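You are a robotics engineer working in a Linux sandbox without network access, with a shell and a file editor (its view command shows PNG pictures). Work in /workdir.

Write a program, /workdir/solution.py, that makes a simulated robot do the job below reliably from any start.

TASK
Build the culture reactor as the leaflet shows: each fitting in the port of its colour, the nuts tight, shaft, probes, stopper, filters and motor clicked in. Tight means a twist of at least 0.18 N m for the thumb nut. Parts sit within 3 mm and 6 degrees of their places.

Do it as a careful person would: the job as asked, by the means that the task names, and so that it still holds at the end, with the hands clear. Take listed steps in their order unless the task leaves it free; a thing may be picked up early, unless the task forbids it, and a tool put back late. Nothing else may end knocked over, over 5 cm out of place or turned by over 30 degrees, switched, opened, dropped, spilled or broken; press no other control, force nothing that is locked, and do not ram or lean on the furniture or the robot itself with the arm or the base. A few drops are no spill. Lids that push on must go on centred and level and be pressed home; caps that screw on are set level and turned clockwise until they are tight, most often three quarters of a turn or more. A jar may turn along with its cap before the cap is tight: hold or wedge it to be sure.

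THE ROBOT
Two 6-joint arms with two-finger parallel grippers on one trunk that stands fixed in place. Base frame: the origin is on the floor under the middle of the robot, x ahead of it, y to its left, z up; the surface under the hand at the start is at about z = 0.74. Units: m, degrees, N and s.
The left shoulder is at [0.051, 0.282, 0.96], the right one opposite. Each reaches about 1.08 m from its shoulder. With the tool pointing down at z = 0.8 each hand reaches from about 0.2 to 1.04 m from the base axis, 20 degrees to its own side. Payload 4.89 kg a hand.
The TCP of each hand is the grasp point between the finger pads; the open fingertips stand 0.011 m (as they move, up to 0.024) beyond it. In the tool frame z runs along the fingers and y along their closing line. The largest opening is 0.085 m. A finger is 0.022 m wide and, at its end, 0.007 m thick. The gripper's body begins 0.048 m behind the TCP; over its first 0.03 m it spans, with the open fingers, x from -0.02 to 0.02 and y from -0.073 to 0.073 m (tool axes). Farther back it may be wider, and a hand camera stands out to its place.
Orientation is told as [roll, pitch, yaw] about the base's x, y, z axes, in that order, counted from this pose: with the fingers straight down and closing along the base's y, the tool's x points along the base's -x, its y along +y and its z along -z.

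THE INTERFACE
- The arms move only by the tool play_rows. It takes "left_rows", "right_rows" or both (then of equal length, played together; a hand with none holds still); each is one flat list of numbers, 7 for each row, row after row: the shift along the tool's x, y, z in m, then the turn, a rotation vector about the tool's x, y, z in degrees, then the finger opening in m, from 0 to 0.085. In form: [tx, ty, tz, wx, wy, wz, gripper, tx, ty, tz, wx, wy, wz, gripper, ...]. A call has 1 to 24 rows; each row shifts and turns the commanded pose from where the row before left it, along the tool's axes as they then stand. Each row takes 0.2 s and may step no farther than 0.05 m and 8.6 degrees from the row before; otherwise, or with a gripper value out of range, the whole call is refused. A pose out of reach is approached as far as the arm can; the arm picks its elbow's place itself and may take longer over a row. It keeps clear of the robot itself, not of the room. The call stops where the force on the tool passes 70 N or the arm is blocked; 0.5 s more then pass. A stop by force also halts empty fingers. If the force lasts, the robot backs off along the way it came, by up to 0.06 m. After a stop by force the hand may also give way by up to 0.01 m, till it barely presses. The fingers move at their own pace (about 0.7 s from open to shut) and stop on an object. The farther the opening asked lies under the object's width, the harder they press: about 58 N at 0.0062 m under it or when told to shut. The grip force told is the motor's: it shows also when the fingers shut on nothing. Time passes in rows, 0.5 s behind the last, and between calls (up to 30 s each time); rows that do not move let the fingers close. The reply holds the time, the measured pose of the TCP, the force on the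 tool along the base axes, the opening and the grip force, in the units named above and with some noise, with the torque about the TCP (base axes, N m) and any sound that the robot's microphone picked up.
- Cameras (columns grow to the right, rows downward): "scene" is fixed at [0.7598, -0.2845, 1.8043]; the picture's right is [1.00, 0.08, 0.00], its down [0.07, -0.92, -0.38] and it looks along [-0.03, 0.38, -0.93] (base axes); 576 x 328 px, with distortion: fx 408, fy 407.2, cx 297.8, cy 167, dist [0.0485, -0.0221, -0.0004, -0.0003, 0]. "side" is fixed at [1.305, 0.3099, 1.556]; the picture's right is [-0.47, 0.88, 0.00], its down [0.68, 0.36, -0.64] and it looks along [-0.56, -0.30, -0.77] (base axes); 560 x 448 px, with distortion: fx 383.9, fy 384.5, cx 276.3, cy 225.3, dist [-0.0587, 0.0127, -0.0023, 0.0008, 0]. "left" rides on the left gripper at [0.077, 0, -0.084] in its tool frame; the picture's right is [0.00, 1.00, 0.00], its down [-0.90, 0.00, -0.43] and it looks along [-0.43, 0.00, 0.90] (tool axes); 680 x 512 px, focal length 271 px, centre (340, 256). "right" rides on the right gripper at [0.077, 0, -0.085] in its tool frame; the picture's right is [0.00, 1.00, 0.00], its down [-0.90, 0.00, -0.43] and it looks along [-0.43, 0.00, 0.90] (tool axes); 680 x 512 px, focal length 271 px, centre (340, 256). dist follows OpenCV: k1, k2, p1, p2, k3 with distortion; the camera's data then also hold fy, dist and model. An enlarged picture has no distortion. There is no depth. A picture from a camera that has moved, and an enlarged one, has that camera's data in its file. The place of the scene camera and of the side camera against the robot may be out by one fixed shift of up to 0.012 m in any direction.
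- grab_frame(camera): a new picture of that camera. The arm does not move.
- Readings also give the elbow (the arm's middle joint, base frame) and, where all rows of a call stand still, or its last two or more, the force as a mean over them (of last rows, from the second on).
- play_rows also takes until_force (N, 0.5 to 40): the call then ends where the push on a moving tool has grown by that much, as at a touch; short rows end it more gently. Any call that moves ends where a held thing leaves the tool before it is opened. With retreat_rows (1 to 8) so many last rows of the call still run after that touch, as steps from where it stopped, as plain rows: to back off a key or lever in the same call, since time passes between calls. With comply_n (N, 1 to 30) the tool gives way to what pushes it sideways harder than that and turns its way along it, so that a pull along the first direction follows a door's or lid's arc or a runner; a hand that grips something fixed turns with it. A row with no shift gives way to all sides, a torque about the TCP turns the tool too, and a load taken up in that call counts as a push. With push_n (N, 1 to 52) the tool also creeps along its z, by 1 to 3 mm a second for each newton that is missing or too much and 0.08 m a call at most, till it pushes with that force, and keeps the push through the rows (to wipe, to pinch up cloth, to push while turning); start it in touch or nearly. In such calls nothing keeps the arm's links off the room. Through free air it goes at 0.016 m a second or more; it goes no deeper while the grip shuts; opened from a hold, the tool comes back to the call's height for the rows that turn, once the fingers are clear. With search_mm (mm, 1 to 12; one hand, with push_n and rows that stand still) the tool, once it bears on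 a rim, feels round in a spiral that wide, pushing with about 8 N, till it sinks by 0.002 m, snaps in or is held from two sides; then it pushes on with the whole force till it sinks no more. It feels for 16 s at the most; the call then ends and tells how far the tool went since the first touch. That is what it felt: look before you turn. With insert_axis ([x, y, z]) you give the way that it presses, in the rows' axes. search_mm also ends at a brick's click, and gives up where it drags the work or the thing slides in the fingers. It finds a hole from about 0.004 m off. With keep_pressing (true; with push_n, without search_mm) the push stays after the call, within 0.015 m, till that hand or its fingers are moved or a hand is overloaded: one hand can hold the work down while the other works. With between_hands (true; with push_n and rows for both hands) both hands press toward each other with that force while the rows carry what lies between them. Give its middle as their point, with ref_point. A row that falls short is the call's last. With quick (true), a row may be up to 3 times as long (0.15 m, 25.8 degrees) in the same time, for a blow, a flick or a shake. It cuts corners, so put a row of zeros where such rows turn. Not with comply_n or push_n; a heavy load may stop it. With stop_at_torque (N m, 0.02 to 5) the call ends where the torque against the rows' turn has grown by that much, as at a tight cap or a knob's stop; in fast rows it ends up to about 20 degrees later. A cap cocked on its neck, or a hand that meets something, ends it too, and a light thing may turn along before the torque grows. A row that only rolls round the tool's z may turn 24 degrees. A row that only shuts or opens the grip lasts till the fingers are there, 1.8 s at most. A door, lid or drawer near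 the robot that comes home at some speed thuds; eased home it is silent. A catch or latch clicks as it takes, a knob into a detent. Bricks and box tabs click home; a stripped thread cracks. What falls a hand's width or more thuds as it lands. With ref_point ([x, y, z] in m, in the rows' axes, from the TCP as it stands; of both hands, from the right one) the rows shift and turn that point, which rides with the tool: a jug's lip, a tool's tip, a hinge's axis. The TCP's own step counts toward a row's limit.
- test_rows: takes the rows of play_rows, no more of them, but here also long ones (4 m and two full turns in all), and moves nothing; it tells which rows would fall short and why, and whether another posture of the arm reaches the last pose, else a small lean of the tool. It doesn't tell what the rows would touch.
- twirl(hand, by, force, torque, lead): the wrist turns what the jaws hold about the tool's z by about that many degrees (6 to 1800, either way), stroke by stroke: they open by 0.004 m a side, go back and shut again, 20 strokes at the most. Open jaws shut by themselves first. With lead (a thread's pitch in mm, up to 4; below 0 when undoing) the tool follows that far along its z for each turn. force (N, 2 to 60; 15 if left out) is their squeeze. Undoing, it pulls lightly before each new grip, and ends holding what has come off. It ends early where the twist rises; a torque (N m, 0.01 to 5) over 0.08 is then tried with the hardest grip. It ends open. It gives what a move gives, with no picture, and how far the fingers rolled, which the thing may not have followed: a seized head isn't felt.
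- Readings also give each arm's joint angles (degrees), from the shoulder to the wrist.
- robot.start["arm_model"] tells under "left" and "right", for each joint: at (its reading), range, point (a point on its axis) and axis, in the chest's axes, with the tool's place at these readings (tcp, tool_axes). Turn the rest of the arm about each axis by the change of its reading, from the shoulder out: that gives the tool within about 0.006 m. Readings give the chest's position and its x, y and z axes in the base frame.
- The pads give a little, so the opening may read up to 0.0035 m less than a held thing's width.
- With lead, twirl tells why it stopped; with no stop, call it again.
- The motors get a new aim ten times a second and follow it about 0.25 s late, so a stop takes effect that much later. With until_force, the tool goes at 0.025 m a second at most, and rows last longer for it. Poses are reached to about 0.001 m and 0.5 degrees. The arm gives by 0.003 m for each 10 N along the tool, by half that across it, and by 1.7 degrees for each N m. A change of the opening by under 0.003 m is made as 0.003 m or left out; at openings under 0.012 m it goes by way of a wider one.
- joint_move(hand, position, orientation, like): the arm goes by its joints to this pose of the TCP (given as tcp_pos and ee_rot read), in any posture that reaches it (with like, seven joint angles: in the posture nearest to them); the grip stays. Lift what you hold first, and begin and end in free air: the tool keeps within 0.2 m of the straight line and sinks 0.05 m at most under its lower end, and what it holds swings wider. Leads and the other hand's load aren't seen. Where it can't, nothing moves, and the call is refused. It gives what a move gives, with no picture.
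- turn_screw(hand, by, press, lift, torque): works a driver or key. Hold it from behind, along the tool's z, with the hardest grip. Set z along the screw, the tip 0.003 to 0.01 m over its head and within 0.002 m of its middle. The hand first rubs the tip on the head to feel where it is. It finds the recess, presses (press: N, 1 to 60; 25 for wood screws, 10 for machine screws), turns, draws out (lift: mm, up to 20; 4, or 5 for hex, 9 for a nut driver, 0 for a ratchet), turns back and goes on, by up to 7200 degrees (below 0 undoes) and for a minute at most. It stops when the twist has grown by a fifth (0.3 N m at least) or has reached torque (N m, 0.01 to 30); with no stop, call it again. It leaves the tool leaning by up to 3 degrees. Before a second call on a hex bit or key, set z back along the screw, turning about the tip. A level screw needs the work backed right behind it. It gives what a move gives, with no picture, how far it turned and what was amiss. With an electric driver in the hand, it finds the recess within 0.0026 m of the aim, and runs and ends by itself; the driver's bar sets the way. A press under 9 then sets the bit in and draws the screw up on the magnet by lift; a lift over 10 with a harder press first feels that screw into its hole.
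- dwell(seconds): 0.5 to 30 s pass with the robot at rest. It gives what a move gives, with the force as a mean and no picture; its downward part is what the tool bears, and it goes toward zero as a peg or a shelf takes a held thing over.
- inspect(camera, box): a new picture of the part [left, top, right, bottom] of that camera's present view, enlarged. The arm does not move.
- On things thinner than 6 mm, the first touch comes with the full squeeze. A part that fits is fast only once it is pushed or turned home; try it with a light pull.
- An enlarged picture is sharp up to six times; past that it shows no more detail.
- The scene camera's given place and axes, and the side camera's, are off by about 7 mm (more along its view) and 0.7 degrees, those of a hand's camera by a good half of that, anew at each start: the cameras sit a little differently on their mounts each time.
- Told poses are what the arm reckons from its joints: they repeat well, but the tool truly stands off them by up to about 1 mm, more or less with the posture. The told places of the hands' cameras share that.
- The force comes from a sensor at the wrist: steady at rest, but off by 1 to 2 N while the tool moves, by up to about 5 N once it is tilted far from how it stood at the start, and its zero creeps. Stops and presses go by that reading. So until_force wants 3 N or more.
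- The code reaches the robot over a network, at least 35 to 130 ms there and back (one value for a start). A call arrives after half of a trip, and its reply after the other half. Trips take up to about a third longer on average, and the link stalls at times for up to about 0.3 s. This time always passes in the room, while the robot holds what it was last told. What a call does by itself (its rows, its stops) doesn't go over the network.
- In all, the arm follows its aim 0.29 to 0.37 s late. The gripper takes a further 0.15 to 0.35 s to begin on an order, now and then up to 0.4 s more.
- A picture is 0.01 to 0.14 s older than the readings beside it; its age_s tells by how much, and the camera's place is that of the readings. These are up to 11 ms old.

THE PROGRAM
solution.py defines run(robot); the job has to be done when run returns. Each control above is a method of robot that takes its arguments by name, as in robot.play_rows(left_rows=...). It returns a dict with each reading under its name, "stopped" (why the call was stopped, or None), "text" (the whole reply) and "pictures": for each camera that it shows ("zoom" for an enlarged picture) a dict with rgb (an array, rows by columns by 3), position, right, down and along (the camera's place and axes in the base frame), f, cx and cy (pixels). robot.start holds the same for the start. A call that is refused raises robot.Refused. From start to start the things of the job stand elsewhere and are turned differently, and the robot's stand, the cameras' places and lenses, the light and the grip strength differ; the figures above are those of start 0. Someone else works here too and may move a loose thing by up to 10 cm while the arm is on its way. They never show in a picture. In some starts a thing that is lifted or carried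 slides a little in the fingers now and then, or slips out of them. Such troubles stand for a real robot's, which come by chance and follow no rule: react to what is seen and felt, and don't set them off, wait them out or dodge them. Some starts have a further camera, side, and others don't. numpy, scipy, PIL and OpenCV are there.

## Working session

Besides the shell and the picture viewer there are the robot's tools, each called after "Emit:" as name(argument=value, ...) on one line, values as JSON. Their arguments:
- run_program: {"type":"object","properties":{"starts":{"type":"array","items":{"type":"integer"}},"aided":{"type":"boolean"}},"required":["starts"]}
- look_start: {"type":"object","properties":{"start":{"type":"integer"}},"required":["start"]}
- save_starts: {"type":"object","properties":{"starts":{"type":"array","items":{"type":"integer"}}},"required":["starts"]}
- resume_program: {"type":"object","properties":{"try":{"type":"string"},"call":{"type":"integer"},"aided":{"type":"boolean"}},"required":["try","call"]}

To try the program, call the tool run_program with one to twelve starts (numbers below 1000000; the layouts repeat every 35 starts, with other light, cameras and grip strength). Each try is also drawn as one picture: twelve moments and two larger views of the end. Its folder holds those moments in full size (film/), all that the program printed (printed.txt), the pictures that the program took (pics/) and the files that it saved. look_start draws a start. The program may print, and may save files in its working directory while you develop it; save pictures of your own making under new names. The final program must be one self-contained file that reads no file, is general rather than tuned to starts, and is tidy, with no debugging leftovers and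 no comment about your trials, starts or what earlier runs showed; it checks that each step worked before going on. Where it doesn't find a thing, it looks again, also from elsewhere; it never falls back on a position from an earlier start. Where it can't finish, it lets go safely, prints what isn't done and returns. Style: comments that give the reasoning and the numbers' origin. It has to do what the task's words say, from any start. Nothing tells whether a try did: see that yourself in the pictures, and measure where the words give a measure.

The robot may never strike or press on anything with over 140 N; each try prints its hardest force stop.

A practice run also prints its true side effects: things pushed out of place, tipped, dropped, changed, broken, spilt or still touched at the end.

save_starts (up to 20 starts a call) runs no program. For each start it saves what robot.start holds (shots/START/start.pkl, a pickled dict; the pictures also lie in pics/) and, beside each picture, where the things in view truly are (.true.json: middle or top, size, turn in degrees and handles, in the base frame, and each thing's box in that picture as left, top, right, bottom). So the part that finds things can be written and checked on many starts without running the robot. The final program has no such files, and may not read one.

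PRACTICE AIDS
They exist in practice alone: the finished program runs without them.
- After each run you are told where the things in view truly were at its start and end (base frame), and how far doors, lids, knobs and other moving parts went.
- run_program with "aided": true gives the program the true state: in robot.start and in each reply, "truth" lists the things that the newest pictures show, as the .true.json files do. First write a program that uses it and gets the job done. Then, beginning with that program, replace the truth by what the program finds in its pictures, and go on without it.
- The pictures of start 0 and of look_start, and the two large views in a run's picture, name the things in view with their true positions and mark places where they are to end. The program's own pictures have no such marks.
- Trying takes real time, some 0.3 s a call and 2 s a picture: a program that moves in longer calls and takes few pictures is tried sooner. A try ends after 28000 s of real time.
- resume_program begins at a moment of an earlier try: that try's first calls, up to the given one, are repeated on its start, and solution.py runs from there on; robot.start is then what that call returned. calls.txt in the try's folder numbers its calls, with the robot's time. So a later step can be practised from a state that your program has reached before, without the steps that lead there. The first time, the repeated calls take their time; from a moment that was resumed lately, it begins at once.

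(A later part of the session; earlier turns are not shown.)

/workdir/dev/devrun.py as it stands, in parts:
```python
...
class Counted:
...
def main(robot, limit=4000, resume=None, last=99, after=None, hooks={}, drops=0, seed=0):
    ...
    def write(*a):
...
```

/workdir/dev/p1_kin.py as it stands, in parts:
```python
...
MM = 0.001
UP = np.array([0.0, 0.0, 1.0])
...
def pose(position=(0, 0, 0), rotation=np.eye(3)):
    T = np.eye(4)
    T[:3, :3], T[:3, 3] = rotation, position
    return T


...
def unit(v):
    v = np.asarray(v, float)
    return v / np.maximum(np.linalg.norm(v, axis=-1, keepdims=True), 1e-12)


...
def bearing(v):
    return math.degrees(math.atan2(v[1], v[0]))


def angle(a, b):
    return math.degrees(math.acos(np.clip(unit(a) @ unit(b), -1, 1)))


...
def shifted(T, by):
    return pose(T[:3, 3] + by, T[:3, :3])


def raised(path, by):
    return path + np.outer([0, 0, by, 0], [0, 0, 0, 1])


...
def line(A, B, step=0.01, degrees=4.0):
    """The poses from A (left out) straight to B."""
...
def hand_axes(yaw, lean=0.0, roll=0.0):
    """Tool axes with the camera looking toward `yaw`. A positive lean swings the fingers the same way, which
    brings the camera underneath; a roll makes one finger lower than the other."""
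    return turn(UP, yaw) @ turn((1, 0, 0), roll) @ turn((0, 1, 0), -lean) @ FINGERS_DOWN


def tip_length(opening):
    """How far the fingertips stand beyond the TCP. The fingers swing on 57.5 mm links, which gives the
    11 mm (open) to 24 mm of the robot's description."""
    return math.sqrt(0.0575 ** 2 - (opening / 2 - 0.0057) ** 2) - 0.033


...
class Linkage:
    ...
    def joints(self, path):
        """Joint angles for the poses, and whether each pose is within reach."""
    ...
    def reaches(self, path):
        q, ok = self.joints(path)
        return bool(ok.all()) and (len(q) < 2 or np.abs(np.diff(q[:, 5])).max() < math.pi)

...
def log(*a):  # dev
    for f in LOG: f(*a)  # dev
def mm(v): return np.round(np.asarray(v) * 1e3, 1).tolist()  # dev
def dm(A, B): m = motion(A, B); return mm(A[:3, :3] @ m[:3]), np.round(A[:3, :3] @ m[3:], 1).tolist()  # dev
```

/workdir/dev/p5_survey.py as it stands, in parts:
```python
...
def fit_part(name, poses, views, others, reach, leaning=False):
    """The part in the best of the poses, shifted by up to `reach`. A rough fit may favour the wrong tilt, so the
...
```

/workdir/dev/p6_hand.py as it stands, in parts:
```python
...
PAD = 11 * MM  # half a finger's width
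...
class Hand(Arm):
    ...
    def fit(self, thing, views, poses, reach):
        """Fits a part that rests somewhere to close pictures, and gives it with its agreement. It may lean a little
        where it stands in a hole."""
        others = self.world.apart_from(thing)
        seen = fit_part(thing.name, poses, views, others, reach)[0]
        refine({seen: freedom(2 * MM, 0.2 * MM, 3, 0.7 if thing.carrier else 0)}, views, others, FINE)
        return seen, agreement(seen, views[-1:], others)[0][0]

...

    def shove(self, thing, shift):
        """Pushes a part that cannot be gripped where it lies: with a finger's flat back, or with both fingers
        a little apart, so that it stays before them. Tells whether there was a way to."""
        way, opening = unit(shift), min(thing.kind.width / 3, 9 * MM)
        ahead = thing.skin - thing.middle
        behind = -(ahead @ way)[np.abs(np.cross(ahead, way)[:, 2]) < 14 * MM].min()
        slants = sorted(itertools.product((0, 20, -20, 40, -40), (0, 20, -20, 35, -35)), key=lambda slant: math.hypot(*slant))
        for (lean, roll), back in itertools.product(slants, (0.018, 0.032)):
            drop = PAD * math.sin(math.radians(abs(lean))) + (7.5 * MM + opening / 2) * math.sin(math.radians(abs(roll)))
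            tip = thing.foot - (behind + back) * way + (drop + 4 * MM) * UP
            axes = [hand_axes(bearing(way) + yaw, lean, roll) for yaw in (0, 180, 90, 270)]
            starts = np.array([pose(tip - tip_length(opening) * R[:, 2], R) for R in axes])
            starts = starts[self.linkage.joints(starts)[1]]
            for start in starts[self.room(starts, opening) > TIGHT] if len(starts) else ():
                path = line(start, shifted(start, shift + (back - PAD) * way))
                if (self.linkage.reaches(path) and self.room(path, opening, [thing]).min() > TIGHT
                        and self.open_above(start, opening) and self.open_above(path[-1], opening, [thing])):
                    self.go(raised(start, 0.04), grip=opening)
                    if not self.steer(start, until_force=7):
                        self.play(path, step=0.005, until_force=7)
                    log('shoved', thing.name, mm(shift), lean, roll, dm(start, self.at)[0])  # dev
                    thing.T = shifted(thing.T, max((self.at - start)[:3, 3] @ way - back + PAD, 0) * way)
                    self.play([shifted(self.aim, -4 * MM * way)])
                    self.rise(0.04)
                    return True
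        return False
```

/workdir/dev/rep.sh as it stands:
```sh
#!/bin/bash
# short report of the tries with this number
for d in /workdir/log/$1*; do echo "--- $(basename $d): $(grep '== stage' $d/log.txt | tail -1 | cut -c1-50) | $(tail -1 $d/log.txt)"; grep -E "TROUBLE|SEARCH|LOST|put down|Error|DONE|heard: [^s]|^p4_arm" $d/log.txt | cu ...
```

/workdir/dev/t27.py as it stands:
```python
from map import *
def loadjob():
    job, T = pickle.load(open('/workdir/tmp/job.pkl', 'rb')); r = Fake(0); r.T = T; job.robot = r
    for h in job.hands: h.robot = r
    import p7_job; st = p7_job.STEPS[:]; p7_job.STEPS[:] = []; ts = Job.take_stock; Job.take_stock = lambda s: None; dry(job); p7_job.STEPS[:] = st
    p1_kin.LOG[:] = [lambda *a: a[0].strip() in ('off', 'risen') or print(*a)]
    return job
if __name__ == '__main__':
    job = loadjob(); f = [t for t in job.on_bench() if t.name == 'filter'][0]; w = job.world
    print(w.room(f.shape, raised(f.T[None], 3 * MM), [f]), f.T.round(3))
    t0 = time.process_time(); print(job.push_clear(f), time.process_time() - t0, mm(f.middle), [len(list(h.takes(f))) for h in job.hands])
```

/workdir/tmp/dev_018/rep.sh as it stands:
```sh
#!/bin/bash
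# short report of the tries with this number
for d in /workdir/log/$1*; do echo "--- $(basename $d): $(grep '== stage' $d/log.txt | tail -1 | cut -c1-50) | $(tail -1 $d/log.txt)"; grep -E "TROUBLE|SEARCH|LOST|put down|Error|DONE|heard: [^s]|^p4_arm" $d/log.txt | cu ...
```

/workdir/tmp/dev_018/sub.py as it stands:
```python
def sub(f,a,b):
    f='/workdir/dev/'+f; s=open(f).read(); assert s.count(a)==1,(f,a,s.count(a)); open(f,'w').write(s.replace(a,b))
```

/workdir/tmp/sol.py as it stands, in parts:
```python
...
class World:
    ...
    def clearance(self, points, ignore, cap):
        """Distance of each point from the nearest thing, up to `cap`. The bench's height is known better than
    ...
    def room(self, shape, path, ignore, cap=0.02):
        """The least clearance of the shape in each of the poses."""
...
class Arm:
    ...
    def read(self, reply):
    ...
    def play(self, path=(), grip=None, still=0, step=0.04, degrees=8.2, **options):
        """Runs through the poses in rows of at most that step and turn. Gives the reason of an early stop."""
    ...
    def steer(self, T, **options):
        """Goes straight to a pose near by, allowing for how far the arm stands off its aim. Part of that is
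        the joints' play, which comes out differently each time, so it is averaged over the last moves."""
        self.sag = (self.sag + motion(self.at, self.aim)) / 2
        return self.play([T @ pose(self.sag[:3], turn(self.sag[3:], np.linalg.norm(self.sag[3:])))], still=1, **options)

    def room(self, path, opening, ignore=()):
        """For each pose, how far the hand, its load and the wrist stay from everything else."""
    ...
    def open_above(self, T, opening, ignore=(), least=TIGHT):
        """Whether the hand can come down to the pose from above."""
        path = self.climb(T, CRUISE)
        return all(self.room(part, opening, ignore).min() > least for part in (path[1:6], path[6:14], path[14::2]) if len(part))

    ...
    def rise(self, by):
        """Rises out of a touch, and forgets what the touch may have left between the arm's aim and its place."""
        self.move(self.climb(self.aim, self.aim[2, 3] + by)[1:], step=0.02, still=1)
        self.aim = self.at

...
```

View /workdir/tmp/b.png

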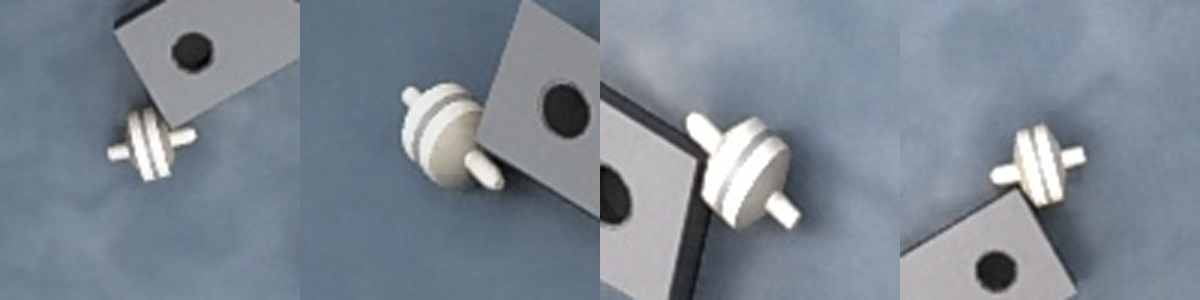

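```bash
cd /workdir/dev; sed -n 352,447p p2_world.py; grep -n "def hand_shape" -B2 -A32 p2_world.py
```

```text
        self.carrier = carrier  # the thing that it sits in and moves with
        self.lost = lost  # whether it has to be looked for

    @property
    def middle(self):
        return apply(self.T, self.shape.ball[0])

    @property
    def tilt(self):
        return angle(self.T[:3, 2], UP)

    @property
    def skin(self):
        return apply(self.T, self.shape.skin)

    @property
    def foot(self):
        """The point under its middle on the level that it lies on."""
        return np.r_[self.middle[:2], max(self.skin[:, 2].min(), TABLE)]

    @property
    def shelf(self):
        """Points all over its broad top."""
        return self.skin[np.abs(self.shape.skin[:, 2] - SHELVES[self.name] * MM) < 0.1 * MM]

    def moved(self, T):
        return Thing(self.name, self.shape, T)


def rack_place(name):
    return pose(np.array([*RACK[name], RACK_FLOOR]) * MM)


class World:
    """All things begin as lost, on the floor under the robot where they are in nothing's way."""

    def __init__(self):
        beam = Shape(margin=20).block((-100, -550, 800), (160, 550, 1000), edges=False)  # carries the two arms
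        rack = Thing('rack', rack_shape(), lost=True)
        furniture = {'base': base_shape(), 'leaflet': leaflet_shape(), 'holder': holder_shape()}
        self.things = [Thing('robot', beam), rack, *[Thing(name, shape, lost=True) for name, shape in furniture.items()]]
        for name, kind in KINDS.items():
            self.things += [Thing(name, kind.shape, rack_place(name), rack) if name in RACK else
                            Thing(name, kind.shape, lost=True) for _ in range(kind.count)]
        self.bench = None  # corners of the bench's top

    def named(self, name):
        return [t for t in self.things if t.name == name]

    def one(self, name):
        return self.named(name)[0]

    def shelves(self):
        """The bench and the other level tops, each as points that span it."""
        border = np.linspace(self.bench, np.roll(self.bench, 1, 0), 25).reshape(-1, 2)
        return [np.c_[border, [TABLE] * len(border)], *[t.shelf for t in self.things if t.name in SHELVES and not t.lost]]

    def inside_bench(self, points):
        """How far each point is from the bench's edge; below 0 beyond it."""
        sides = ConvexHull(self.bench).equations
        return -(np.asarray(points)[..., :2] @ sides[:, :2].T + sides[:, 2]).max(-1)

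    def laden(self, thing):
        """The thing and all that it carries."""
        return [thing, *[t for other in self.things if other.carrier is thing for t in self.laden(other)]]

    def whole(self, thing):
        """A copy of the thing in one piece with all that it carries, and the things that are not part of it."""
        shape, parts = Shape(), self.laden(thing)
        for part in parts:
            shape.add(part.shape, inverse(thing.T) @ part.T)
        return Thing(thing.name, shape, thing.T), self.apart_from(*parts)

    def move(self, thing, T):
        change = T @ inverse(thing.T)
        for part in self.laden(thing):
            part.T = change @ part.T

    def apart_from(self, *things):
        return [t for t in self.things if t not in things]

    def near(self, points, reach, ignore):
        things = self.apart_from(*ignore)
        reaches = np.array([[t.shape.ball[1] + t.shape.margin + reach] for t in things])
        return list(itertools.compress(things, within(np.array([t.middle for t in things]), bounds(points), reaches)))

    def clearance(self, points, ignore, cap):
        """Distance of each point from the nearest thing, up to `cap`. The bench's height is known better than
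        the things' places, so it is counted as 2 mm farther off."""
        flat = points.reshape(-1, 3)
        room = np.minimum(flat[:, 2] - TABLE + 2 * MM, cap)
        for thing in self.near(flat, cap, ignore):
            margin = thing.shape.margin
            room = np.minimum(room, thing.shape.distance(apply(inverse(thing.T), flat), cap + margin) - margin)
        return room.reshape(points.shape[:-1])

217-
218-@functools.lru_cache(maxsize=None)
219:def hand_shape(opening):
220-    """The gripper in the tool's frame, for an opening in whole mm; measured with the other hand's camera."""
221-    inner, tip = opening / 2, tip_length(opening * MM) / MM
222-    wide, shape = max(66, inner + 31), Shape().drum(-200, -100, 41)
223-    box = functools.partial(shape.block, edges=False)
224-    box((-20, -wide, -88), (20, wide, -62))        # knuckles
225-    box((-30, -41, -105), (30, 41, -56))           # housing
226-    box((-20, -25, -62), (20, 25, -48))            # palm
227-    box((-57, -17, -125), (-35, 17, -84))          # socket for the lead
228-    box((58, -16, -121), (100, 16, -79))           # camera
229-    box((35, -7, -131), (65, 7, -103))             # its stalk
230-    for side in (1, -1):
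231-        box((-11, side * inner, tip - 37.5), (11, side * (inner + 7.5), tip))
232-        box((-18, side * (inner + 1), -62), (18, side * (inner + 16), tip - 39))
233-        back = np.array([(0, inner + 13, tip - 6), (0, inner + 30, tip - 48), (0, wide, -62)]) * (1, side, 1)
234-        for a, b, half in zip(back, back[1:], (12, 15)):  # the finger's slanting back and the link behind it
235-            along = unit(a - b)
236-            axes = np.stack([(1, 0, 0), np.cross(along, (1, 0, 0)), along], 1)
237-            box((-half, 0, 0), (half, -12 * side, np.linalg.norm(a - b)), pose(b * MM, axes))
238-    return shape
239-
240-
241-class Kind:
242-    """A kind of part. It is `width` wide where the pads hold it, and the fingertips reach down to one of the
243-    heights `lows`, the first if there is room. The hand may lean by up to `lean` when it puts the part in.
244-    `period` is the turn about its axis after which it looks the same (0: any turn); `tilt` is that of its axis
245-    as the kit is laid out."""
246-
247-    def __init__(self, shape, width, lows, lean=0, period=0, tilt=0, count=1):
248-        self.shape, self.lean, self.period, self.tilt, self.count = shape, lean, period, tilt, count
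249-        self.width, self.lows, self.keyed = width * MM, np.array(lows) * MM, period == 360
250-        self.length = shape.skin[:, 2].max()
251-        self.stands = shape.rims[0][3] > 7 * MM  # whether its foot is wide enough to stand it on
```

```bash
cd /workdir/dev; cat > ed.py <<'E'
from sub import sub
s = open('p6_hand.py').read(); i = s.index('    def shove(')
s = s[:i] + '''    def shove(self, thing, shift):
        """Pushes a part that cannot be gripped where it lies: with a finger's flat back, or with both fingers
        a little apart, so that it stays before them. Where something stands close by, the fingers may meet the
        part off its middle or near its top. Tells whether there was a way to."""
        way, opening = unit(shift), min(thing.kind.width / 3, 9 * MM)
        side, body, half = np.cross(UP, way), thing.skin - thing.foot, 7.5 * MM + opening / 2
        corners = np.array(list(itertools.product((-PAD, 0, PAD), (-half, 0, half), [tip_length(opening)])))
        slants = sorted(itertools.product((0, 20, -20, 40, -40), (0, 20, -20, 35, -35)), key=lambda slant: math.hypot(*slant))
        axes = np.array([pose(rotation=hand_axes(bearing(way) + yaw, *slant)) for slant in slants for yaw in (0, 180, 90, 270)])
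        tips = corners @ axes[:, :3, :3].transpose(0, 2, 1)
        axes[:, :3, 3] = -np.c_[tips[:, 4, :2], tips[..., 2].min(1)]
        for height, aside, back in itertools.product((4 * MM, body[:, 2].max() - 3.5 * MM), (0, 7 * MM, -7 * MM), (0.018, 0.032)):
            met = body[(np.abs(body @ side - aside) < 14 * MM) & (body[:, 2] > height)]
            if not len(met):
                continue
            starts = shifted(axes, thing.foot + ((met @ way).min() - back) * way + aside * side + height * UP)
            starts = starts[self.linkage.joints(starts)[1] & (self.world.clearance(tips + starts[:, None, :3, 3], [], 0.01).min(1) > TIGHT)]
            for start in starts[self.room(starts, opening) > TIGHT][:8] if len(starts) else ():
                path = line(start, shifted(start, shift + (back - PAD) * way))
                if (self.linkage.reaches(path) and self.room(path, opening, [thing]).min() > TIGHT
                        and self.open_above(start, opening) and self.open_above(path[-1], opening, [thing])):
                    self.go(raised(start, 0.04), grip=opening)
                    if not self.steer(start, until_force=7):
                        self.play(path, step=0.005, until_force=7)
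                    log('shoved', thing.name, mm(shift), mm([height, aside, back]), 'slant %.0f' % angle(-start[:3, 2], UP), dm(start, self.at)[0])  # dev
                    thing.T = shifted(thing.T, max((self.at - start)[:3, 3] @ way - back + PAD, 0) * way)
                    self.play([shifted(self.aim, -4 * MM * way)])
                    self.rise(0.04)
                    return True
        return False
'''
open('p6_hand.py', 'w').write(s)
E
./py ed.py; grep -n "def shifted" -A4 p1_kin.py; ./py t27.py
```

```text
58:def shifted(T, by):
59-    return pose(T[:3, 3] + by, T[:3, :3])
60-
61-
62-def raised(path, by):
[0.00214602] [[ 0.    -0.265  0.964  0.662]
 [ 0.     0.964  0.265  0.046]
 [-1.     0.     0.     0.752]
 [ 0.     0.     0.     1.   ]]Traceback (most recent call last):
  File "/workdir/dev/t27.py", line 11, in <module>
    t0 = time.process_time(); print(job.push_clear(f), time.process_time() - t0, mm(f.middle), [len(list(h.takes(f))) for h in job.hands])
                                    ~~~~~~~~~~~~~~^^^
  File "/workdir/dev/p7_job.py", line 287, in push_clear
    if self.use(hand).shove(thing, shifts[k]):
       ~~~~~~~~~~~~~~~~~~~~^^^^^^^^^^^^^^^^^^
  File "/workdir/dev/p6_hand.py", line 461, in shove
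    starts = shifted(axes, thing.foot + ((met @ way).min() - back) * way + aside * side + height * UP)
  File "/workdir/dev/p1_kin.py", line 59, in shifted
    return pose(T[:3, 3] + by, T[:3, :3])
                ~~~~~~~~~^~~~
ValueError: operands could not be broadcast together with shapes (3,4) (3,) 
```

```bash
cd /workdir/dev; cat > ed.py <<'E'
from sub import sub
sub('p1_kin.py', """def shifted(T, by):
    return pose(T[:3, 3] + by, T[:3, :3])


def raised(path, by):
    return path + np.outer([0, 0, by, 0], [0, 0, 0, 1])
""", """def shifted(path, by):
    return path + np.outer([*by, 0], [0, 0, 0, 1])


def raised(path, by):
    return shifted(path, (0, 0, by))
""")
E
./py ed.py; ./py t27.py; ./py t7.py 18 | cut -c1-500
```

```text
[0.00214602] [[ 0.    -0.265  0.964  0.662]
 [ 0.     0.964  0.265  0.046]
 [-1.     0.     0.     0.752]
 [ 0.     0.     0.     1.   ]]
shoved filter [-77.9, 45.0, 0.0] [4.0, -7.0, 18.0] slant 51 [-84.0, 48.5, 0.0]
  rests 1.00 1.00 differ 0
True 1.80253657 [598.8, 95.2, 752.3] [57, 55]
18 left cpu 78 rows 2008 draw [-50.0, 50.0, 0.0] ['plastic impeller', 'thumb nut'] | MOVE plast l 0 | MOVE thumb l 0 | stirr 12 | head  30 | blank 30 | oxyge 22 | vent  12 | air p 12 | filte 30 | filte 52 | MOVE motor l 60
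```

```bash
cd /workdir; cat > solution.py <<'E'
import sys; sys.path.insert(0, '/workdir/dev'); import devrun
def run(robot): devrun.main(robot, 7000)
E
```

```text
(no output)
```

Emit:
run_program(starts=[18,27,28,29,30,32], aided=true)

```text
start 18: the program ran to its end; ended at 111 s after 64 calls; force stops 0; side effects: none; picture: runs/023_start18/film.png
truly, at the start (base frame, m): reactor base middle [0.863, 0.089, 0.806], turned 44.0 degrees; steel impeller middle [0.904, 0.281, 0.75], turned -110.0 degrees; spacer sleeve middle [0.784, 0.329, 0.75], turned 18.0 degrees; plastic impeller middle [0.781, 0.253, 0.75], turned -121.0 degrees; drive coupling middle [0.512, -0.02, 0.749], turned 156.0 degrees; head plate middle [1.084, 0.343, 0.752], turned -64.0 degrees; air pipe middle [0.807, -0.118, 0.804], turned -144.0 degrees; vent condenser middle [0.817, -0.052, 0.787], turned -144.0 degrees; stirrer shaft middle [0.77, -0.145, 0.804], turned -144.0 degrees; thumb nut middle [0.865, 0.388, 0.749], turned -76.0 degrees; thumb nut middle [0.936, 0.209, 0.749], turned -168.0 degrees; thumb nut middle [0.763, 0.176, 0.749], turned -64.0 degrees; acidity probe middle [0.779, -0.079, 0.799], turned -144.0 degrees; oxygen probe middle [0.845, -0.091, 0.799], turned -144.0 degrees; temperature probe middle [0.742, -0.106, 0.794], turned -144.0 degrees; blanking stopper middle [0.592, 0.218, 0.749], turned 121.0 degrees
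truly, at the end (base frame, m): reactor base middle [0.863, 0.089, 0.806], turned 44.0 degrees; steel impeller middle [0.904, 0.281, 0.75], turned -110.0 degrees; spacer sleeve middle [0.784, 0.329, 0.75], turned 18.0 degrees; plastic impeller middle [0.781, 0.253, 0.75], turned -121.0 degrees; drive coupling middle [0.512, -0.02, 0.749], turned 156.0 degrees; head plate middle [1.084, 0.343, 0.752], turned -64.0 degrees; air pipe middle [0.807, -0.118, 0.804], turned -144.0 degrees; vent condenser middle [0.817, -0.052, 0.787], turned -144.0 degrees; stirrer shaft middle [0.77, -0.145, 0.804], turned -144.0 degrees; thumb nut middle [0.865, 0.388, 0.749], turned -76.0 degrees; thumb nut middle [0.936, 0.209, 0.749], turned -168.0 degrees; thumb nut middle [0.763, 0.176, 0.749], turned -64.0 degrees; acidity probe middle [0.779, -0.079, 0.799], turned -144.0 degrees; oxygen probe middle [0.845, -0.091, 0.799], turned -144.0 degrees; temperature probe middle [0.742, -0.106, 0.794], turned -144.0 degrees; blanking stopper middle [0.592, 0.218, 0.749], turned 121.0 degrees
stirrer shaft, attempt 1: 'Thing' object is not subscriptable
stirrer shaft, attempt 2: 'Thing' object is not subscriptable
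stirrer shaft, attempt 3: 'Thing' object is not subscriptable
stirrer shaft, attempt 4: 'Thing' object is not subscriptable
stirrer shaft, attempt 5: 'Thing' object is not subscriptable
stirrer shaft, attempt 6: 'Thing' object is not subscriptable
stirrer shaft, attempt 7: 'Thing' object is not subscriptable
stirrer shaft, attempt 8: 'Thing' object is not subscriptable

start 27: the program ran to its end; ended at 171 s after 107 calls; force stops 0; side effects: none; picture: runs/023_start27/film.png
truly, at the start (base frame, m): reactor base middle [0.834, 0.155, 0.806], turned -130.0 degrees; steel impeller middle [1.011, 0.484, 0.75], turned -19.0 degrees; spacer sleeve middle [0.562, 0.231, 0.75], turned 123.0 degrees; plastic impeller middle [0.706, 0.232, 0.75], turned 104.0 degrees; drive coupling middle [0.971, -0.061, 0.749], turned 171.0 degrees; head plate middle [1.021, 0.293, 0.752], turned 122.0 degrees; air pipe middle [0.756, -0.035, 0.804], turned -140.0 degrees; vent condenser middle [0.76, 0.031, 0.787], turned -140.0 degrees; stirrer shaft middle [0.721, -0.065, 0.804], turned -140.0 degrees; thumb nut middle [0.791, 0.358, 0.749], turned -104.0 degrees; thumb nut middle [0.71, 0.432, 0.749], turned -87.0 degrees; thumb nut middle [0.897, 0.439, 0.749], turned 51.0 degrees; acidity probe middle [0.725, 0.001, 0.799], turned -140.0 degrees; oxygen probe middle [0.791, -0.006, 0.799], turned -140.0 degrees; temperature probe middle [0.69, -0.029, 0.794], turned -140.0 degrees; blanking stopper middle [0.879, -0.152, 0.749], turned 173.0 degrees
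truly, at the end (base frame, m): reactor base middle [0.817, 0.157, 0.806], turned -128.0 degrees; steel impeller middle [1.011, 0.484, 0.75], turned -19.0 degrees; spacer sleeve middle [0.562, 0.231, 0.75], turned 123.0 degrees; plastic impeller middle [0.706, 0.232, 0.75], turned 104.0 degrees; drive coupling middle [0.971, -0.061, 0.749], turned 171.0 degrees; head plate middle [1.021, 0.293, 0.752], turned 122.0 degrees; air pipe middle [0.756, -0.035, 0.804], turned -140.0 degrees; vent condenser middle [0.76, 0.031, 0.787], turned -140.0 degrees; stirrer shaft middle [0.721, -0.065, 0.804], turned -140.0 degrees; thumb nut middle [0.791, 0.358, 0.749], turned -104.0 degrees; thumb nut middle [0.71, 0.432, 0.749], turned -87.0 degrees; thumb nut middle [0.897, 0.439, 0.749], turned 51.0 degrees; acidity probe middle [0.725, 0.001, 0.799], turned -140.0 degrees; oxygen probe middle [0.791, -0.006, 0.799], turned -140.0 degrees; temperature probe middle [0.69, -0.029, 0.794], turned -140.0 degrees; blanking stopper middle [0.879, -0.152, 0.749], turned 173.0 degrees
stirrer shaft, attempt 1: 'Thing' object is not subscriptable
stirrer shaft, attempt 2: 'Thing' object is not subscriptable
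stirrer shaft, attempt 3: 'Thing' object is not subscriptable
stirrer shaft, attempt 4: 'Thing' object is not subscriptable
stirrer shaft, attempt 5: 'Thing' object is not subscriptable
stirrer shaft, attempt 6: 'Thing' object is not subscriptable
stirrer shaft, attempt 7: 'Thing' object is not subscriptable
stirrer shaft, attempt 8: 'Thing' object is not subscriptable

start 28: the program ran to its end; ended at 113 s after 64 calls; force stops 0; side effects: none; picture: runs/023_start28/film.png
truly, at the start (base frame, m): reactor base middle [0.851, 0.085, 0.806], turned -113.0 degrees; steel impeller middle [0.929, 0.412, 0.75], turned -20.0 degrees; spacer sleeve middle [0.665, 0.272, 0.75], turned 39.0 degrees; plastic impeller middle [0.818, 0.42, 0.75], turned -38.0 degrees; drive coupling middle [0.641, -0.171, 0.749], turned 65.0 degrees; head plate middle [1.013, 0.223, 0.752], turned -137.0 degrees; air pipe middle [0.754, -0.122, 0.804], turned -131.0 degrees; vent condenser middle [0.748, -0.056, 0.787], turned -131.0 degrees; stirrer shaft middle [0.725, -0.157, 0.804], turned -131.0 degrees; thumb nut middle [0.887, 0.313, 0.749], turned -1.0 degrees; thumb nut middle [0.746, 0.204, 0.749], turned -58.0 degrees; thumb nut middle [0.641, 0.187, 0.749], turned -4.0 degrees; acidity probe middle [0.718, -0.09, 0.799], turned -131.0 degrees; oxygen probe middle [0.784, -0.087, 0.799], turned -131.0 degrees; temperature probe middle [0.688, -0.125, 0.794], turned -131.0 degrees; blanking stopper middle [0.573, 0.05, 0.749], turned -3.0 degrees
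truly, at the end (base frame, m): reactor base middle [0.851, 0.085, 0.806], turned -113.0 degrees; steel impeller middle [0.929, 0.412, 0.75], turned -20.0 degrees; spacer sleeve middle [0.665, 0.272, 0.75], turned 39.0 degrees; plastic impeller middle [0.818, 0.42, 0.75], turned -38.0 degrees; drive coupling middle [0.641, -0.171, 0.749], turned 65.0 degrees; head plate middle [1.013, 0.223, 0.752], turned -137.0 degrees; air pipe middle [0.754, -0.122, 0.804], turned -131.0 degrees; vent condenser middle [0.748, -0.056, 0.787], turned -131.0 degrees; stirrer shaft middle [0.725, -0.157, 0.804], turned -131.0 degrees; thumb nut middle [0.887, 0.313, 0.749], turned -1.0 degrees; thumb nut middle [0.746, 0.204, 0.749], turned -58.0 degrees; thumb nut middle [0.641, 0.187, 0.749], turned -4.0 degrees; acidity probe middle [0.718, -0.09, 0.799], turned -131.0 degrees; oxygen probe middle [0.784, -0.087, 0.799], turned -131.0 degrees; temperature probe middle [0.688, -0.125, 0.794], turned -131.0 degrees; blanking stopper middle [0.573, 0.05, 0.749], turned -3.0 degrees
stirrer shaft, attempt 1: 'Thing' object is not subscriptable
stirrer shaft, attempt 2: 'Thing' object is not subscriptable
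stirrer shaft, attempt 3: 'Thing' object is not subscriptable
stirrer shaft, attempt 4: 'Thing' object is not subscriptable
stirrer shaft, attempt 5: 'Thing' object is not subscriptable
stirrer shaft, attempt 6: 'Thing' object is not subscriptable
stirrer shaft, attempt 7: 'Thing' object is not subscriptable
stirrer shaft, attempt 8: 'Thing' object is not subscriptable

start 29: the program ran to its end; ended at 156 s after 96 calls; force stops 0; side effects: none; picture: runs/023_start29/film.png
truly, at the start (base frame, m): reactor base middle [0.784, 0.177, 0.806], turned -128.0 degrees; steel impeller middle [0.813, 0.432, 0.75], turned -124.0 degrees; spacer sleeve middle [0.902, 0.498, 0.75], turned 165.0 degrees; plastic impeller middle [0.918, 0.005, 0.75], turned -109.0 degrees; drive coupling middle [0.563, -0.082, 0.749], turned 130.0 degrees; head plate middle [0.986, 0.26, 0.752], turned -131.0 degrees; air pipe middle [0.694, -0.063, 0.804], turned -136.0 degrees; vent condenser middle [0.694, 0.003, 0.787], turned -136.0 degrees; stirrer shaft middle [0.661, -0.095, 0.804], turned -136.0 degrees; thumb nut middle [0.802, 0.355, 0.749], turned -72.0 degrees; thumb nut middle [0.885, 0.411, 0.749], turned -5.0 degrees; thumb nut middle [0.571, 0.182, 0.749], turned -172.0 degrees; acidity probe middle [0.661, -0.029, 0.799], turned -136.0 degrees; oxygen probe middle [0.727, -0.032, 0.799], turned -136.0 degrees; temperature probe middle [0.628, -0.06, 0.794], turned -136.0 degrees; blanking stopper middle [0.606, -0.008, 0.749], turned -56.0 degrees
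truly, at the end (base frame, m): reactor base middle [0.784, 0.177, 0.806], turned -128.0 degrees; steel impeller middle [0.813, 0.432, 0.75], turned -124.0 degrees; spacer sleeve middle [0.902, 0.498, 0.75], turned 165.0 degrees; plastic impeller middle [0.918, 0.005, 0.75], turned -109.0 degrees; drive coupling middle [0.563, -0.082, 0.749], turned 130.0 degrees; head plate middle [0.986, 0.26, 0.752], turned -131.0 degrees; air pipe middle [0.694, -0.063, 0.804], turned -136.0 degrees; vent condenser middle [0.694, 0.003, 0.787], turned -136.0 degrees; stirrer shaft middle [0.661, -0.095, 0.804], turned -136.0 degrees; thumb nut middle [0.802, 0.355, 0.749], turned -72.0 degrees; thumb nut middle [0.885, 0.411, 0.749], turned -5.0 degrees; thumb nut middle [0.571, 0.182, 0.749], turned -172.0 degrees; acidity probe middle [0.661, -0.029, 0.799], turned -136.0 degrees; oxygen probe middle [0.727, -0.032, 0.799], turned -136.0 degrees; temperature probe middle [0.628, -0.06, 0.794], turned -136.0 degrees; blanking stopper middle [0.606, -0.008, 0.749], turned -56.0 degrees
stirrer shaft, attempt 1: 'Thing' object is not subscriptable
stirrer shaft, attempt 2: 'Thing' object is not subscriptable
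stirrer shaft, attempt 3: 'Thing' object is not subscriptable
stirrer shaft, attempt 4: 'Thing' object is not subscriptable
stirrer shaft, attempt 5: 'Thing' object is not subscriptable
stirrer shaft, attempt 6: 'Thing' object is not subscriptable
stirrer shaft, attempt 7: 'Thing' object is not subscriptable
stirrer shaft, attempt 8: 'Thing' object is not subscriptable

start 30: the program ran to its end; ended at 165 s after 96 calls; force stops 0; side effects: none; picture: runs/023_start30/film.png
truly, at the start (base frame, m): reactor base middle [0.804, 0.11, 0.806], turned -138.0 degrees; steel impeller middle [0.662, 0.164, 0.75], turned 48.0 degrees; spacer sleeve middle [0.854, 0.293, 0.75], turned -13.0 degrees; plastic impeller middle [0.747, 0.336, 0.75], turned 73.0 degrees; drive coupling middle [0.81, -0.219, 0.749], turned 169.0 degrees; head plate middle [1.0, 0.278, 0.752], turned 130.0 degrees; air pipe middle [0.715, -0.08, 0.804], turned -126.0 degrees; vent condenser middle [0.703, -0.014, 0.787], turned -126.0 degrees; stirrer shaft middle [0.688, -0.117, 0.804], turned -126.0 degrees; thumb nut middle [0.798, 0.304, 0.749], turned 11.0 degrees; thumb nut middle [0.856, 0.368, 0.749], turned -30.0 degrees; thumb nut middle [0.718, 0.217, 0.749], turned -110.0 degrees; acidity probe middle [0.676, -0.052, 0.799], turned -126.0 degrees; oxygen probe middle [0.742, -0.042, 0.799], turned -126.0 degrees; temperature probe middle [0.649, -0.089, 0.794], turned -126.0 degrees; blanking stopper middle [0.858, -0.038, 0.749], turned -81.0 degrees
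truly, at the end (base frame, m): reactor base middle [0.804, 0.11, 0.806], turned -138.0 degrees; steel impeller middle [0.662, 0.164, 0.75], turned 48.0 degrees; spacer sleeve middle [0.854, 0.293, 0.75], turned -13.0 degrees; plastic impeller middle [0.747, 0.336, 0.75], turned 73.0 degrees; drive coupling middle [0.81, -0.219, 0.749], turned 169.0 degrees; head plate middle [1.0, 0.278, 0.752], turned 130.0 degrees; air pipe middle [0.715, -0.08, 0.804], turned -126.0 degrees; vent condenser middle [0.703, -0.014, 0.787], turned -126.0 degrees; stirrer shaft middle [0.688, -0.117, 0.804], turned -126.0 degrees; thumb nut middle [0.798, 0.304, 0.749], turned 11.0 degrees; thumb nut middle [0.856, 0.368, 0.749], turned -30.0 degrees; thumb nut middle [0.718, 0.217, 0.749], turned -110.0 degrees; acidity probe middle [0.676, -0.052, 0.799], turned -126.0 degrees; oxygen probe middle [0.742, -0.042, 0.799], turned -126.0 degrees; temperature probe middle [0.649, -0.089, 0.794], turned -126.0 degrees; blanking stopper middle [0.858, -0.038, 0.749], turned -81.0 degrees
stirrer shaft, attempt 1: 'Thing' object is not subscriptable
stirrer shaft, attempt 2: 'Thing' object is not subscriptable
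stirrer shaft, attempt 3: 'Thing' object is not subscriptable
stirrer shaft, attempt 4: 'Thing' object is not subscriptable
stirrer shaft, attempt 5: 'Thing' object is not subscriptable
stirrer shaft, attempt 6: 'Thing' object is not subscriptable
stirrer shaft, attempt 7: 'Thing' object is not subscriptable
stirrer shaft, attempt 8: 'Thing' object is not subscriptable

start 32: the program ran to its end; ended at 167 s after 96 calls; force stops 0; side effects: none; picture: runs/023_start32/film.png
truly, at the start (base frame, m): reactor base middle [0.803, 0.209, 0.806], turned -135.0 degrees; steel impeller middle [0.807, 0.421, 0.75], turned -79.0 degrees; spacer sleeve middle [0.679, 0.296, 0.75], turned 141.0 degrees; plastic impeller middle [0.462, 0.121, 0.75], turned -38.0 degrees; drive coupling middle [0.597, -0.061, 0.749], turned 142.0 degrees; head plate middle [0.971, 0.342, 0.752], turned -134.0 degrees; air pipe middle [0.697, 0.008, 0.804], turned -126.0 degrees; vent condenser middle [0.685, 0.073, 0.787], turned -126.0 degrees; stirrer shaft middle [0.67, -0.03, 0.804], turned -126.0 degrees; thumb nut middle [0.948, 0.491, 0.749], turned -2.0 degrees; thumb nut middle [0.884, 0.502, 0.749], turned -154.0 degrees; thumb nut middle [0.638, 0.274, 0.749], turned 62.0 degrees; acidity probe middle [0.658, 0.036, 0.799], turned -126.0 degrees; oxygen probe middle [0.724, 0.045, 0.799], turned -126.0 degrees; temperature probe middle [0.631, -0.002, 0.794], turned -126.0 degrees; blanking stopper middle [0.474, 0.054, 0.749], turned -51.0 degrees
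truly, at the end (base frame, m): reactor base middle [0.803, 0.209, 0.806], turned -135.0 degrees; steel impeller middle [0.807, 0.421, 0.75], turned -79.0 degrees; spacer sleeve middle [0.679, 0.296, 0.75], turned 141.0 degrees; plastic impeller middle [0.462, 0.121, 0.75], turned -38.0 degrees; drive coupling middle [0.597, -0.061, 0.749], turned 142.0 degrees; head plate middle [0.971, 0.342, 0.752], turned -134.0 degrees; air pipe middle [0.697, 0.008, 0.804], turned -126.0 degrees; vent condenser middle [0.685, 0.073, 0.787], turned -126.0 degrees; stirrer shaft middle [0.67, -0.03, 0.804], turned -126.0 degrees; thumb nut middle [0.948, 0.491, 0.749], turned -2.0 degrees; thumb nut middle [0.884, 0.502, 0.749], turned -154.0 degrees; thumb nut middle [0.638, 0.274, 0.749], turned 62.0 degrees; acidity probe middle [0.658, 0.036, 0.799], turned -126.0 degrees; oxygen probe middle [0.724, 0.045, 0.799], turned -126.0 degrees; temperature probe middle [0.631, -0.002, 0.794], turned -126.0 degrees; blanking stopper middle [0.474, 0.054, 0.749], turned -51.0 degrees
stirrer shaft, attempt 1: 'Thing' object is not subscriptable
stirrer shaft, attempt 2: 'Thing' object is not subscriptable
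stirrer shaft, attempt 3: 'Thing' object is not subscriptable
stirrer shaft, attempt 4: 'Thing' object is not subscriptable
stirrer shaft, attempt 5: 'Thing' object is not subscriptable
stirrer shaft, attempt 6: 'Thing' object is not subscriptable
stirrer shaft, attempt 7: 'Thing' object is not subscriptable
stirrer shaft, attempt 8: 'Thing' object is not subscriptable
```

```bash
cd /workdir/dev; cat > ed.py <<'E'
from sub import sub
sub('p6_hand.py', "seen = fit_part(thing.name, poses, views, others, reach)[0]", "seen = fit_part(thing.name, poses, views, others, reach)")
E
./py ed.py; grep -n "fit_part" p*.py | cut -c1-150; for s in 18 27 28 29 30 32; do grep -E "survey|clutter|draw|drag|^[0-9/s]* base" /workdir/log/023_start$s/log.txt | cut -c1-170 | head -5; done; python -m pyflakes --version; python -m pylint --version; (./py t19.py /workdir/log/023_start{27,28,29}/sv1.pkl > /workdir/tmp/o1.txt 2>&1 &  ./py t19.py /workdir/log/023_start{30,32}/sv1.pkl > /workdir/tmp/o2.txt 2>&1; wait); cat /workdir/tmp/o1.txt /workdir/tmp/o2.txt;  (./py t7.py 27 28 29 > /workdir/tmp/o1.txt 2>&1 &  ./py t7.py 30 32 > /workdir/tmp/o2.txt 2>&1; wait); cat /workdir/tmp/o1.txt /workdir/tmp/o2.txt | cut -c1-420
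```

```text
p5_survey.py:267:def fit_part(name, poses, views, others, reach, leaning=False):
p5_survey.py:294:        seen = fit_part(name, poses, near, known, reach)
p6_hand.py:127:        seen = fit_part(thing.name, poses, views, others, reach)
p6_hand.py:168:                seen = fit_part(thing.name, poses_on((*place[:2], z), thing.kind, tilts), views, others, reach, leaning)
40/51s survey [('rack', [793.0, -98.7]), ('base', [863.1, 88.6]), ('leafl', [1194.0, 106.0]), ('holde', [626.5, -5.3]), ('head ', [1081.4, 343.3])]  []
40/51s clutter []
40/51s draw [-50.0, 50.0, 0.0] ['plastic impeller', 'thumb nut']
43/86s draw [-50.0, 50.0, 0.0] ['plastic impeller', 'thumb nut']
46/90s draw [-50.0, 50.0, 0.0] ['plastic impeller', 'thumb nut']
40/50s survey [('rack', [739.6, -17.3]), ('base', [833.5, 154.6]), ('leafl', [1194.1, 169.3]), ('holde', [639.2, 88.3]), ('head ', [1019.8, 292.9])]  []
40/50s clutter [[798.0, -41.0, 740.0]]
40/50s draw [-20.0, 0.0, 0.0] []
43/85s base [834.1, 155.0, 740.0] -129.86 ([0.6, 0.3, 0.0], [0.0, 0.0, -0.0]) agree 0.76 0.49 ([-0.4, -2.2, 11.3], [0.3, -0.1, -0.1]) #1 true-seen [-0.1, 0.0, 0.0] tilt 0
49/96s drag [-20.0, 0.0, 0.0] [-17.3, 1.4, -1.1] 5.9 [11.1  1.9  0.1]
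40/53s survey [('rack', [735.5, -106.4]), ('base', [851.0, 84.5]), ('leafl', [1203.7, 101.8]), ('holde', [639.2, 17.9]), ('head ', [1011.6, 223.5])]  []
40/53s clutter []
40/53s draw [-50.0, 40.0, 0.0] ['thumb nut']
43/87s draw [-50.0, 40.0, 0.0] ['thumb nut']
46/91s draw [-50.0, 40.0, 0.0] ['thumb nut']
40/50s survey [('rack', [677.9, -45.7]), ('base', [785.0, 177.7]), ('leafl', [1166.5, 133.9]), ('holde', [605.2, 53.6]), ('head ', [987.1, 260.2])]  []
40/50s clutter []
56/107s base [784.2, 177.3, 740.0] -127.61 ([-0.8, -0.3, 0.0], [0.0, 0.0, 0.3]) agree 0.74 0.55 ([-1.6, 0.4, 4.0], [-0.6, -0.1, -0.0]) #1 #2 #3 #4 #5 true-seen [-0.2, -0.
81/142s base [784.2, 177.4, 740.0] -127.70 ([-0.0, 0.1, 0.0], [0.0, 0.0, -0.1]) agree 0.75 0.55 ([-1.7, 0.5, 3.9], [-0.6, -0.1, 0.1]) #6 #7 #8 #9 #10 true-seen [-0.2, -0.
40/55s survey [('rack', [695.3, -66.4]), ('base', [805.2, 109.3]), ('leafl', [1195.6, 102.3]), ('holde', [640.2, 17.1]), ('head ', [999.0, 276.9])]  []
40/55s clutter []
56/113s base [804.7, 109.3, 740.0] -138.05 ([-0.5, 0.0, 0.0], [0.0, 0.0, 0.3]) agree 0.74 0.54 ([2.9, -1.5, 1.3], [0.2, -0.2, -0.1]) #1 #2 #3 #4 #5 true-seen [-0.7, 0.7, 
81/150s base [804.7, 109.1, 740.0] -137.99 ([-0.0, -0.1, -0.0], [0.0, 0.0, 0.1]) agree 0.73 0.54 ([2.9, -1.9, 1.2], [0.2, -0.2, -0.2]) #6 #7 #8 #9 #10 true-seen [-0.7, 0.
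40/55s survey [('rack', [677.6, 21.5]), ('base', [802.9, 209.2]), ('leafl', [1141.3, 199.0]), ('holde', [604.5, 123.8]), ('head ', [971.2, 341.6])]  []
40/55s clutter [[510.0, 223.0, 740.0]]
56/114s base [802.2, 209.0, 740.0] -134.97 ([-0.7, -0.2, 0.0], [0.0, 0.0, 0.0]) agree 0.74 0.52 ([-3.3, 3.0, -2.2], [-0.1, 0.2, 0.2]) #1 #2 #3 #4 #5 true-seen [0.8, -0.0,
81/152s base [802.1, 209.0, 740.0] -135.05 ([-0.1, -0.0, -0.0], [0.0, 0.0, -0.1]) agree 0.74 0.52 ([-3.4, 2.7, -2.3], [-0.2, 0.2, 0.3]) #6 #7 #8 #9 #10 true-seen [0.9, -0
27 cpu 42 worst 3 [-0.6, 2.4, 4.1] [-0.4, -2.2, 11.3] left 1
28 cpu 47 worst 2 [1.3, -0.8, 2.9] [-1.6, 3.7, -1.9] left 0
29 cpu 44 worst 2 [-0.3, 0.8, 1.7] [-0.5, 0.8, 4.4] left 2
30 cpu 46 worst 1 [1.2, -8.4, 1.9] [4.6, -1.0, 2.6] left 0
32 cpu 39 worst 1 [1.0, 1.9, -0.7] [-1.9, 4.0, -1.9] left 1
27 left cpu 105 rows 2142 draw [-20.0, 0.0, 0.0] [] | MOVE steel l 12 | head  22 | MOVE drive r 22 | blank 60 | MOVE filte l 90 | filte 30 | MOVE filte l 90 | filte 38 | MOVE motor l 60
28 left cpu 18 rows 1951 draw [-50.0, 40.0, 0.0] ['thumb nut'] | MOVE thumb l 0 | stirr 12 | head  12 | blank 30 | oxyge 12 | air p 12 | filte 38 | filte 38 | MOVE motor r 60
29 left cpu 53 rows 1877 MOVE plast l 12 | head  12 | blank 52 | filte 38 | filte 30 | MOVE motor l 60
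30 left cpu 58 rows 1938 head  12 | MOVE drive l 22 | MOVE blank l 105 | blank 45 | filte 30 | filte 30 | MOVE motor l 120 | MOVE motor l 60
32 left cpu 21 rows 1789 blank 30 | filte 52 | filte 38 | MOVE motor l 60
python3.13: No module named pyflakes
python3.13: No module named pylint
```

Emit:
run_program(starts=[18,33], aided=true)

```text
start 18: the program ran to its end; ended at 1408 s after 817 calls; force stops 0; side effects: none; picture: runs/024_start18/film.png
truly, at the start (base frame, m): reactor base middle [0.863, 0.089, 0.806], turned 44.0 degrees; steel impeller middle [0.904, 0.281, 0.75], turned -110.0 degrees; spacer sleeve middle [0.784, 0.329, 0.75], turned 18.0 degrees; plastic impeller middle [0.781, 0.253, 0.75], turned -121.0 degrees; drive coupling middle [0.512, -0.02, 0.749], turned 156.0 degrees; head plate middle [1.084, 0.343, 0.752], turned -64.0 degrees; air pipe middle [0.807, -0.118, 0.804], turned -144.0 degrees; vent condenser middle [0.817, -0.052, 0.787], turned -144.0 degrees; stirrer shaft middle [0.77, -0.145, 0.804], turned -144.0 degrees; thumb nut middle [0.865, 0.388, 0.749], turned -76.0 degrees; thumb nut middle [0.936, 0.209, 0.749], turned -168.0 degrees; thumb nut middle [0.763, 0.176, 0.749], turned -64.0 degrees; acidity probe middle [0.779, -0.079, 0.799], turned -144.0 degrees; oxygen probe middle [0.845, -0.091, 0.799], turned -144.0 degrees; temperature probe middle [0.742, -0.106, 0.794], turned -144.0 degrees; blanking stopper middle [0.592, 0.218, 0.749], turned 121.0 degrees
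truly, at the end (base frame, m): reactor base middle [0.813, 0.135, 0.806], turned 38.0 degrees; steel impeller middle [0.813, 0.136, 0.795], turned -118.0 degrees; spacer sleeve middle [0.813, 0.135, 0.814], turned -2.0 degrees; plastic impeller middle [0.811, 0.133, 0.834], turned -133.0 degrees; drive coupling middle [0.813, 0.136, 0.883], turned 174.0 degrees; head plate middle [0.805, 0.146, 0.862], turned 38.0 degrees; air pipe middle [0.784, 0.114, 0.848], turned -122.0 degrees; vent condenser middle [0.818, 0.1, 0.866], turned -133.0 degrees; stirrer shaft middle [0.813, 0.135, 0.828], turned -122.0 degrees; thumb nut middle [0.791, 0.065, 0.865], turned -134.0 degrees; thumb nut middle [0.887, 0.139, 0.865], turned 160.0 degrees; thumb nut middle [0.768, 0.194, 0.865], turned -110.0 degrees; acidity probe middle [0.841, 0.158, 0.848], turned 147.0 degrees; oxygen probe middle [0.808, 0.172, 0.848], turned -173.0 degrees; temperature probe middle [0.779, 0.15, 0.853], turned -83.0 degrees; blanking stopper middle [0.846, 0.122, 0.866], turned -104.0 degrees
stirrer shaft, attempt 1: the thumb nut is not where it was

start 33: the program ran to its end; ended at 1482 s after 896 calls; force stops 0; side effects: none; picture: runs/024_start33/film.png
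truly, at the start (base frame, m): reactor base middle [0.911, 0.208, 0.806], turned -116.0 degrees; steel impeller middle [0.783, 0.33, 0.75], turned -123.0 degrees; spacer sleeve middle [0.734, 0.257, 0.75], turned -155.0 degrees; plastic impeller middle [0.836, 0.379, 0.75], turned 40.0 degrees; drive coupling middle [0.821, -0.129, 0.749], turned -28.0 degrees; head plate middle [1.059, 0.518, 0.752], turned 21.0 degrees; air pipe middle [0.815, -0.004, 0.804], turned -120.0 degrees; vent condenser middle [0.796, 0.06, 0.787], turned -120.0 degrees; stirrer shaft middle [0.793, -0.044, 0.804], turned -120.0 degrees; thumb nut middle [0.652, 0.348, 0.749], turned 35.0 degrees; thumb nut middle [1.061, 0.317, 0.749], turned 64.0 degrees; thumb nut middle [0.941, 0.419, 0.749], turned 93.0 degrees; acidity probe middle [0.774, 0.02, 0.799], turned -120.0 degrees; oxygen probe middle [0.838, 0.036, 0.799], turned -120.0 degrees; temperature probe middle [0.751, -0.02, 0.794], turned -120.0 degrees; blanking stopper middle [0.628, 0.271, 0.749], turned -126.0 degrees
truly, at the end (base frame, m): reactor base middle [0.845, 0.229, 0.806], turned -113.0 degrees; steel impeller middle [0.846, 0.229, 0.795], turned -128.0 degrees; spacer sleeve middle [0.846, 0.229, 0.814], turned -147.0 degrees; plastic impeller middle [0.848, 0.23, 0.834], turned 27.0 degrees; drive coupling middle [0.845, 0.229, 0.883], turned 1.0 degrees; head plate middle [0.857, 0.223, 0.862], turned -114.0 degrees; air pipe middle [0.86, 0.261, 0.848], turned -86.0 degrees; vent condenser middle [0.824, 0.258, 0.866], turned -73.0 degrees; stirrer shaft middle [0.845, 0.229, 0.828], turned -96.0 degrees; thumb nut middle [0.913, 0.199, 0.865], turned -16.0 degrees; thumb nut middle [0.831, 0.301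, 0.865], turned 29.0 degrees; thumb nut middle [0.782, 0.19, 0.865], turned 51.0 degrees; acidity probe middle [0.831, 0.196, 0.848], turned 168.0 degrees; oxygen probe middle [0.866, 0.199, 0.848], turned -32.0 degrees; temperature probe middle [0.881, 0.232, 0.853], turned -58.0 degrees; blanking stopper middle [0.809, 0.225, 0.866], turned -178.0 degrees
stirrer shaft, attempt 1: the stirrer shaft is not where it was
thumb nut, attempt 1: the thumb nut is not where it was
```

```bash
cd /workdir/dev; ./rep.sh 024
```

```text
--- 024_start18: 760/1313s == stage 18 motor cpu 144 | 817/1408s end cpu 154 mem 465
66/122s TROUBLE the thumb nut is not where it was
817/1408s DONE
--- 024_start33: 847/1404s == stage 18 motor cpu 135 | 896/1482s end cpu 142 mem 460
106/190s TROUBLE the stirrer shaft is not where it was
437/768s TROUBLE the thumb nut is not where it was
896/1482s DONE
```

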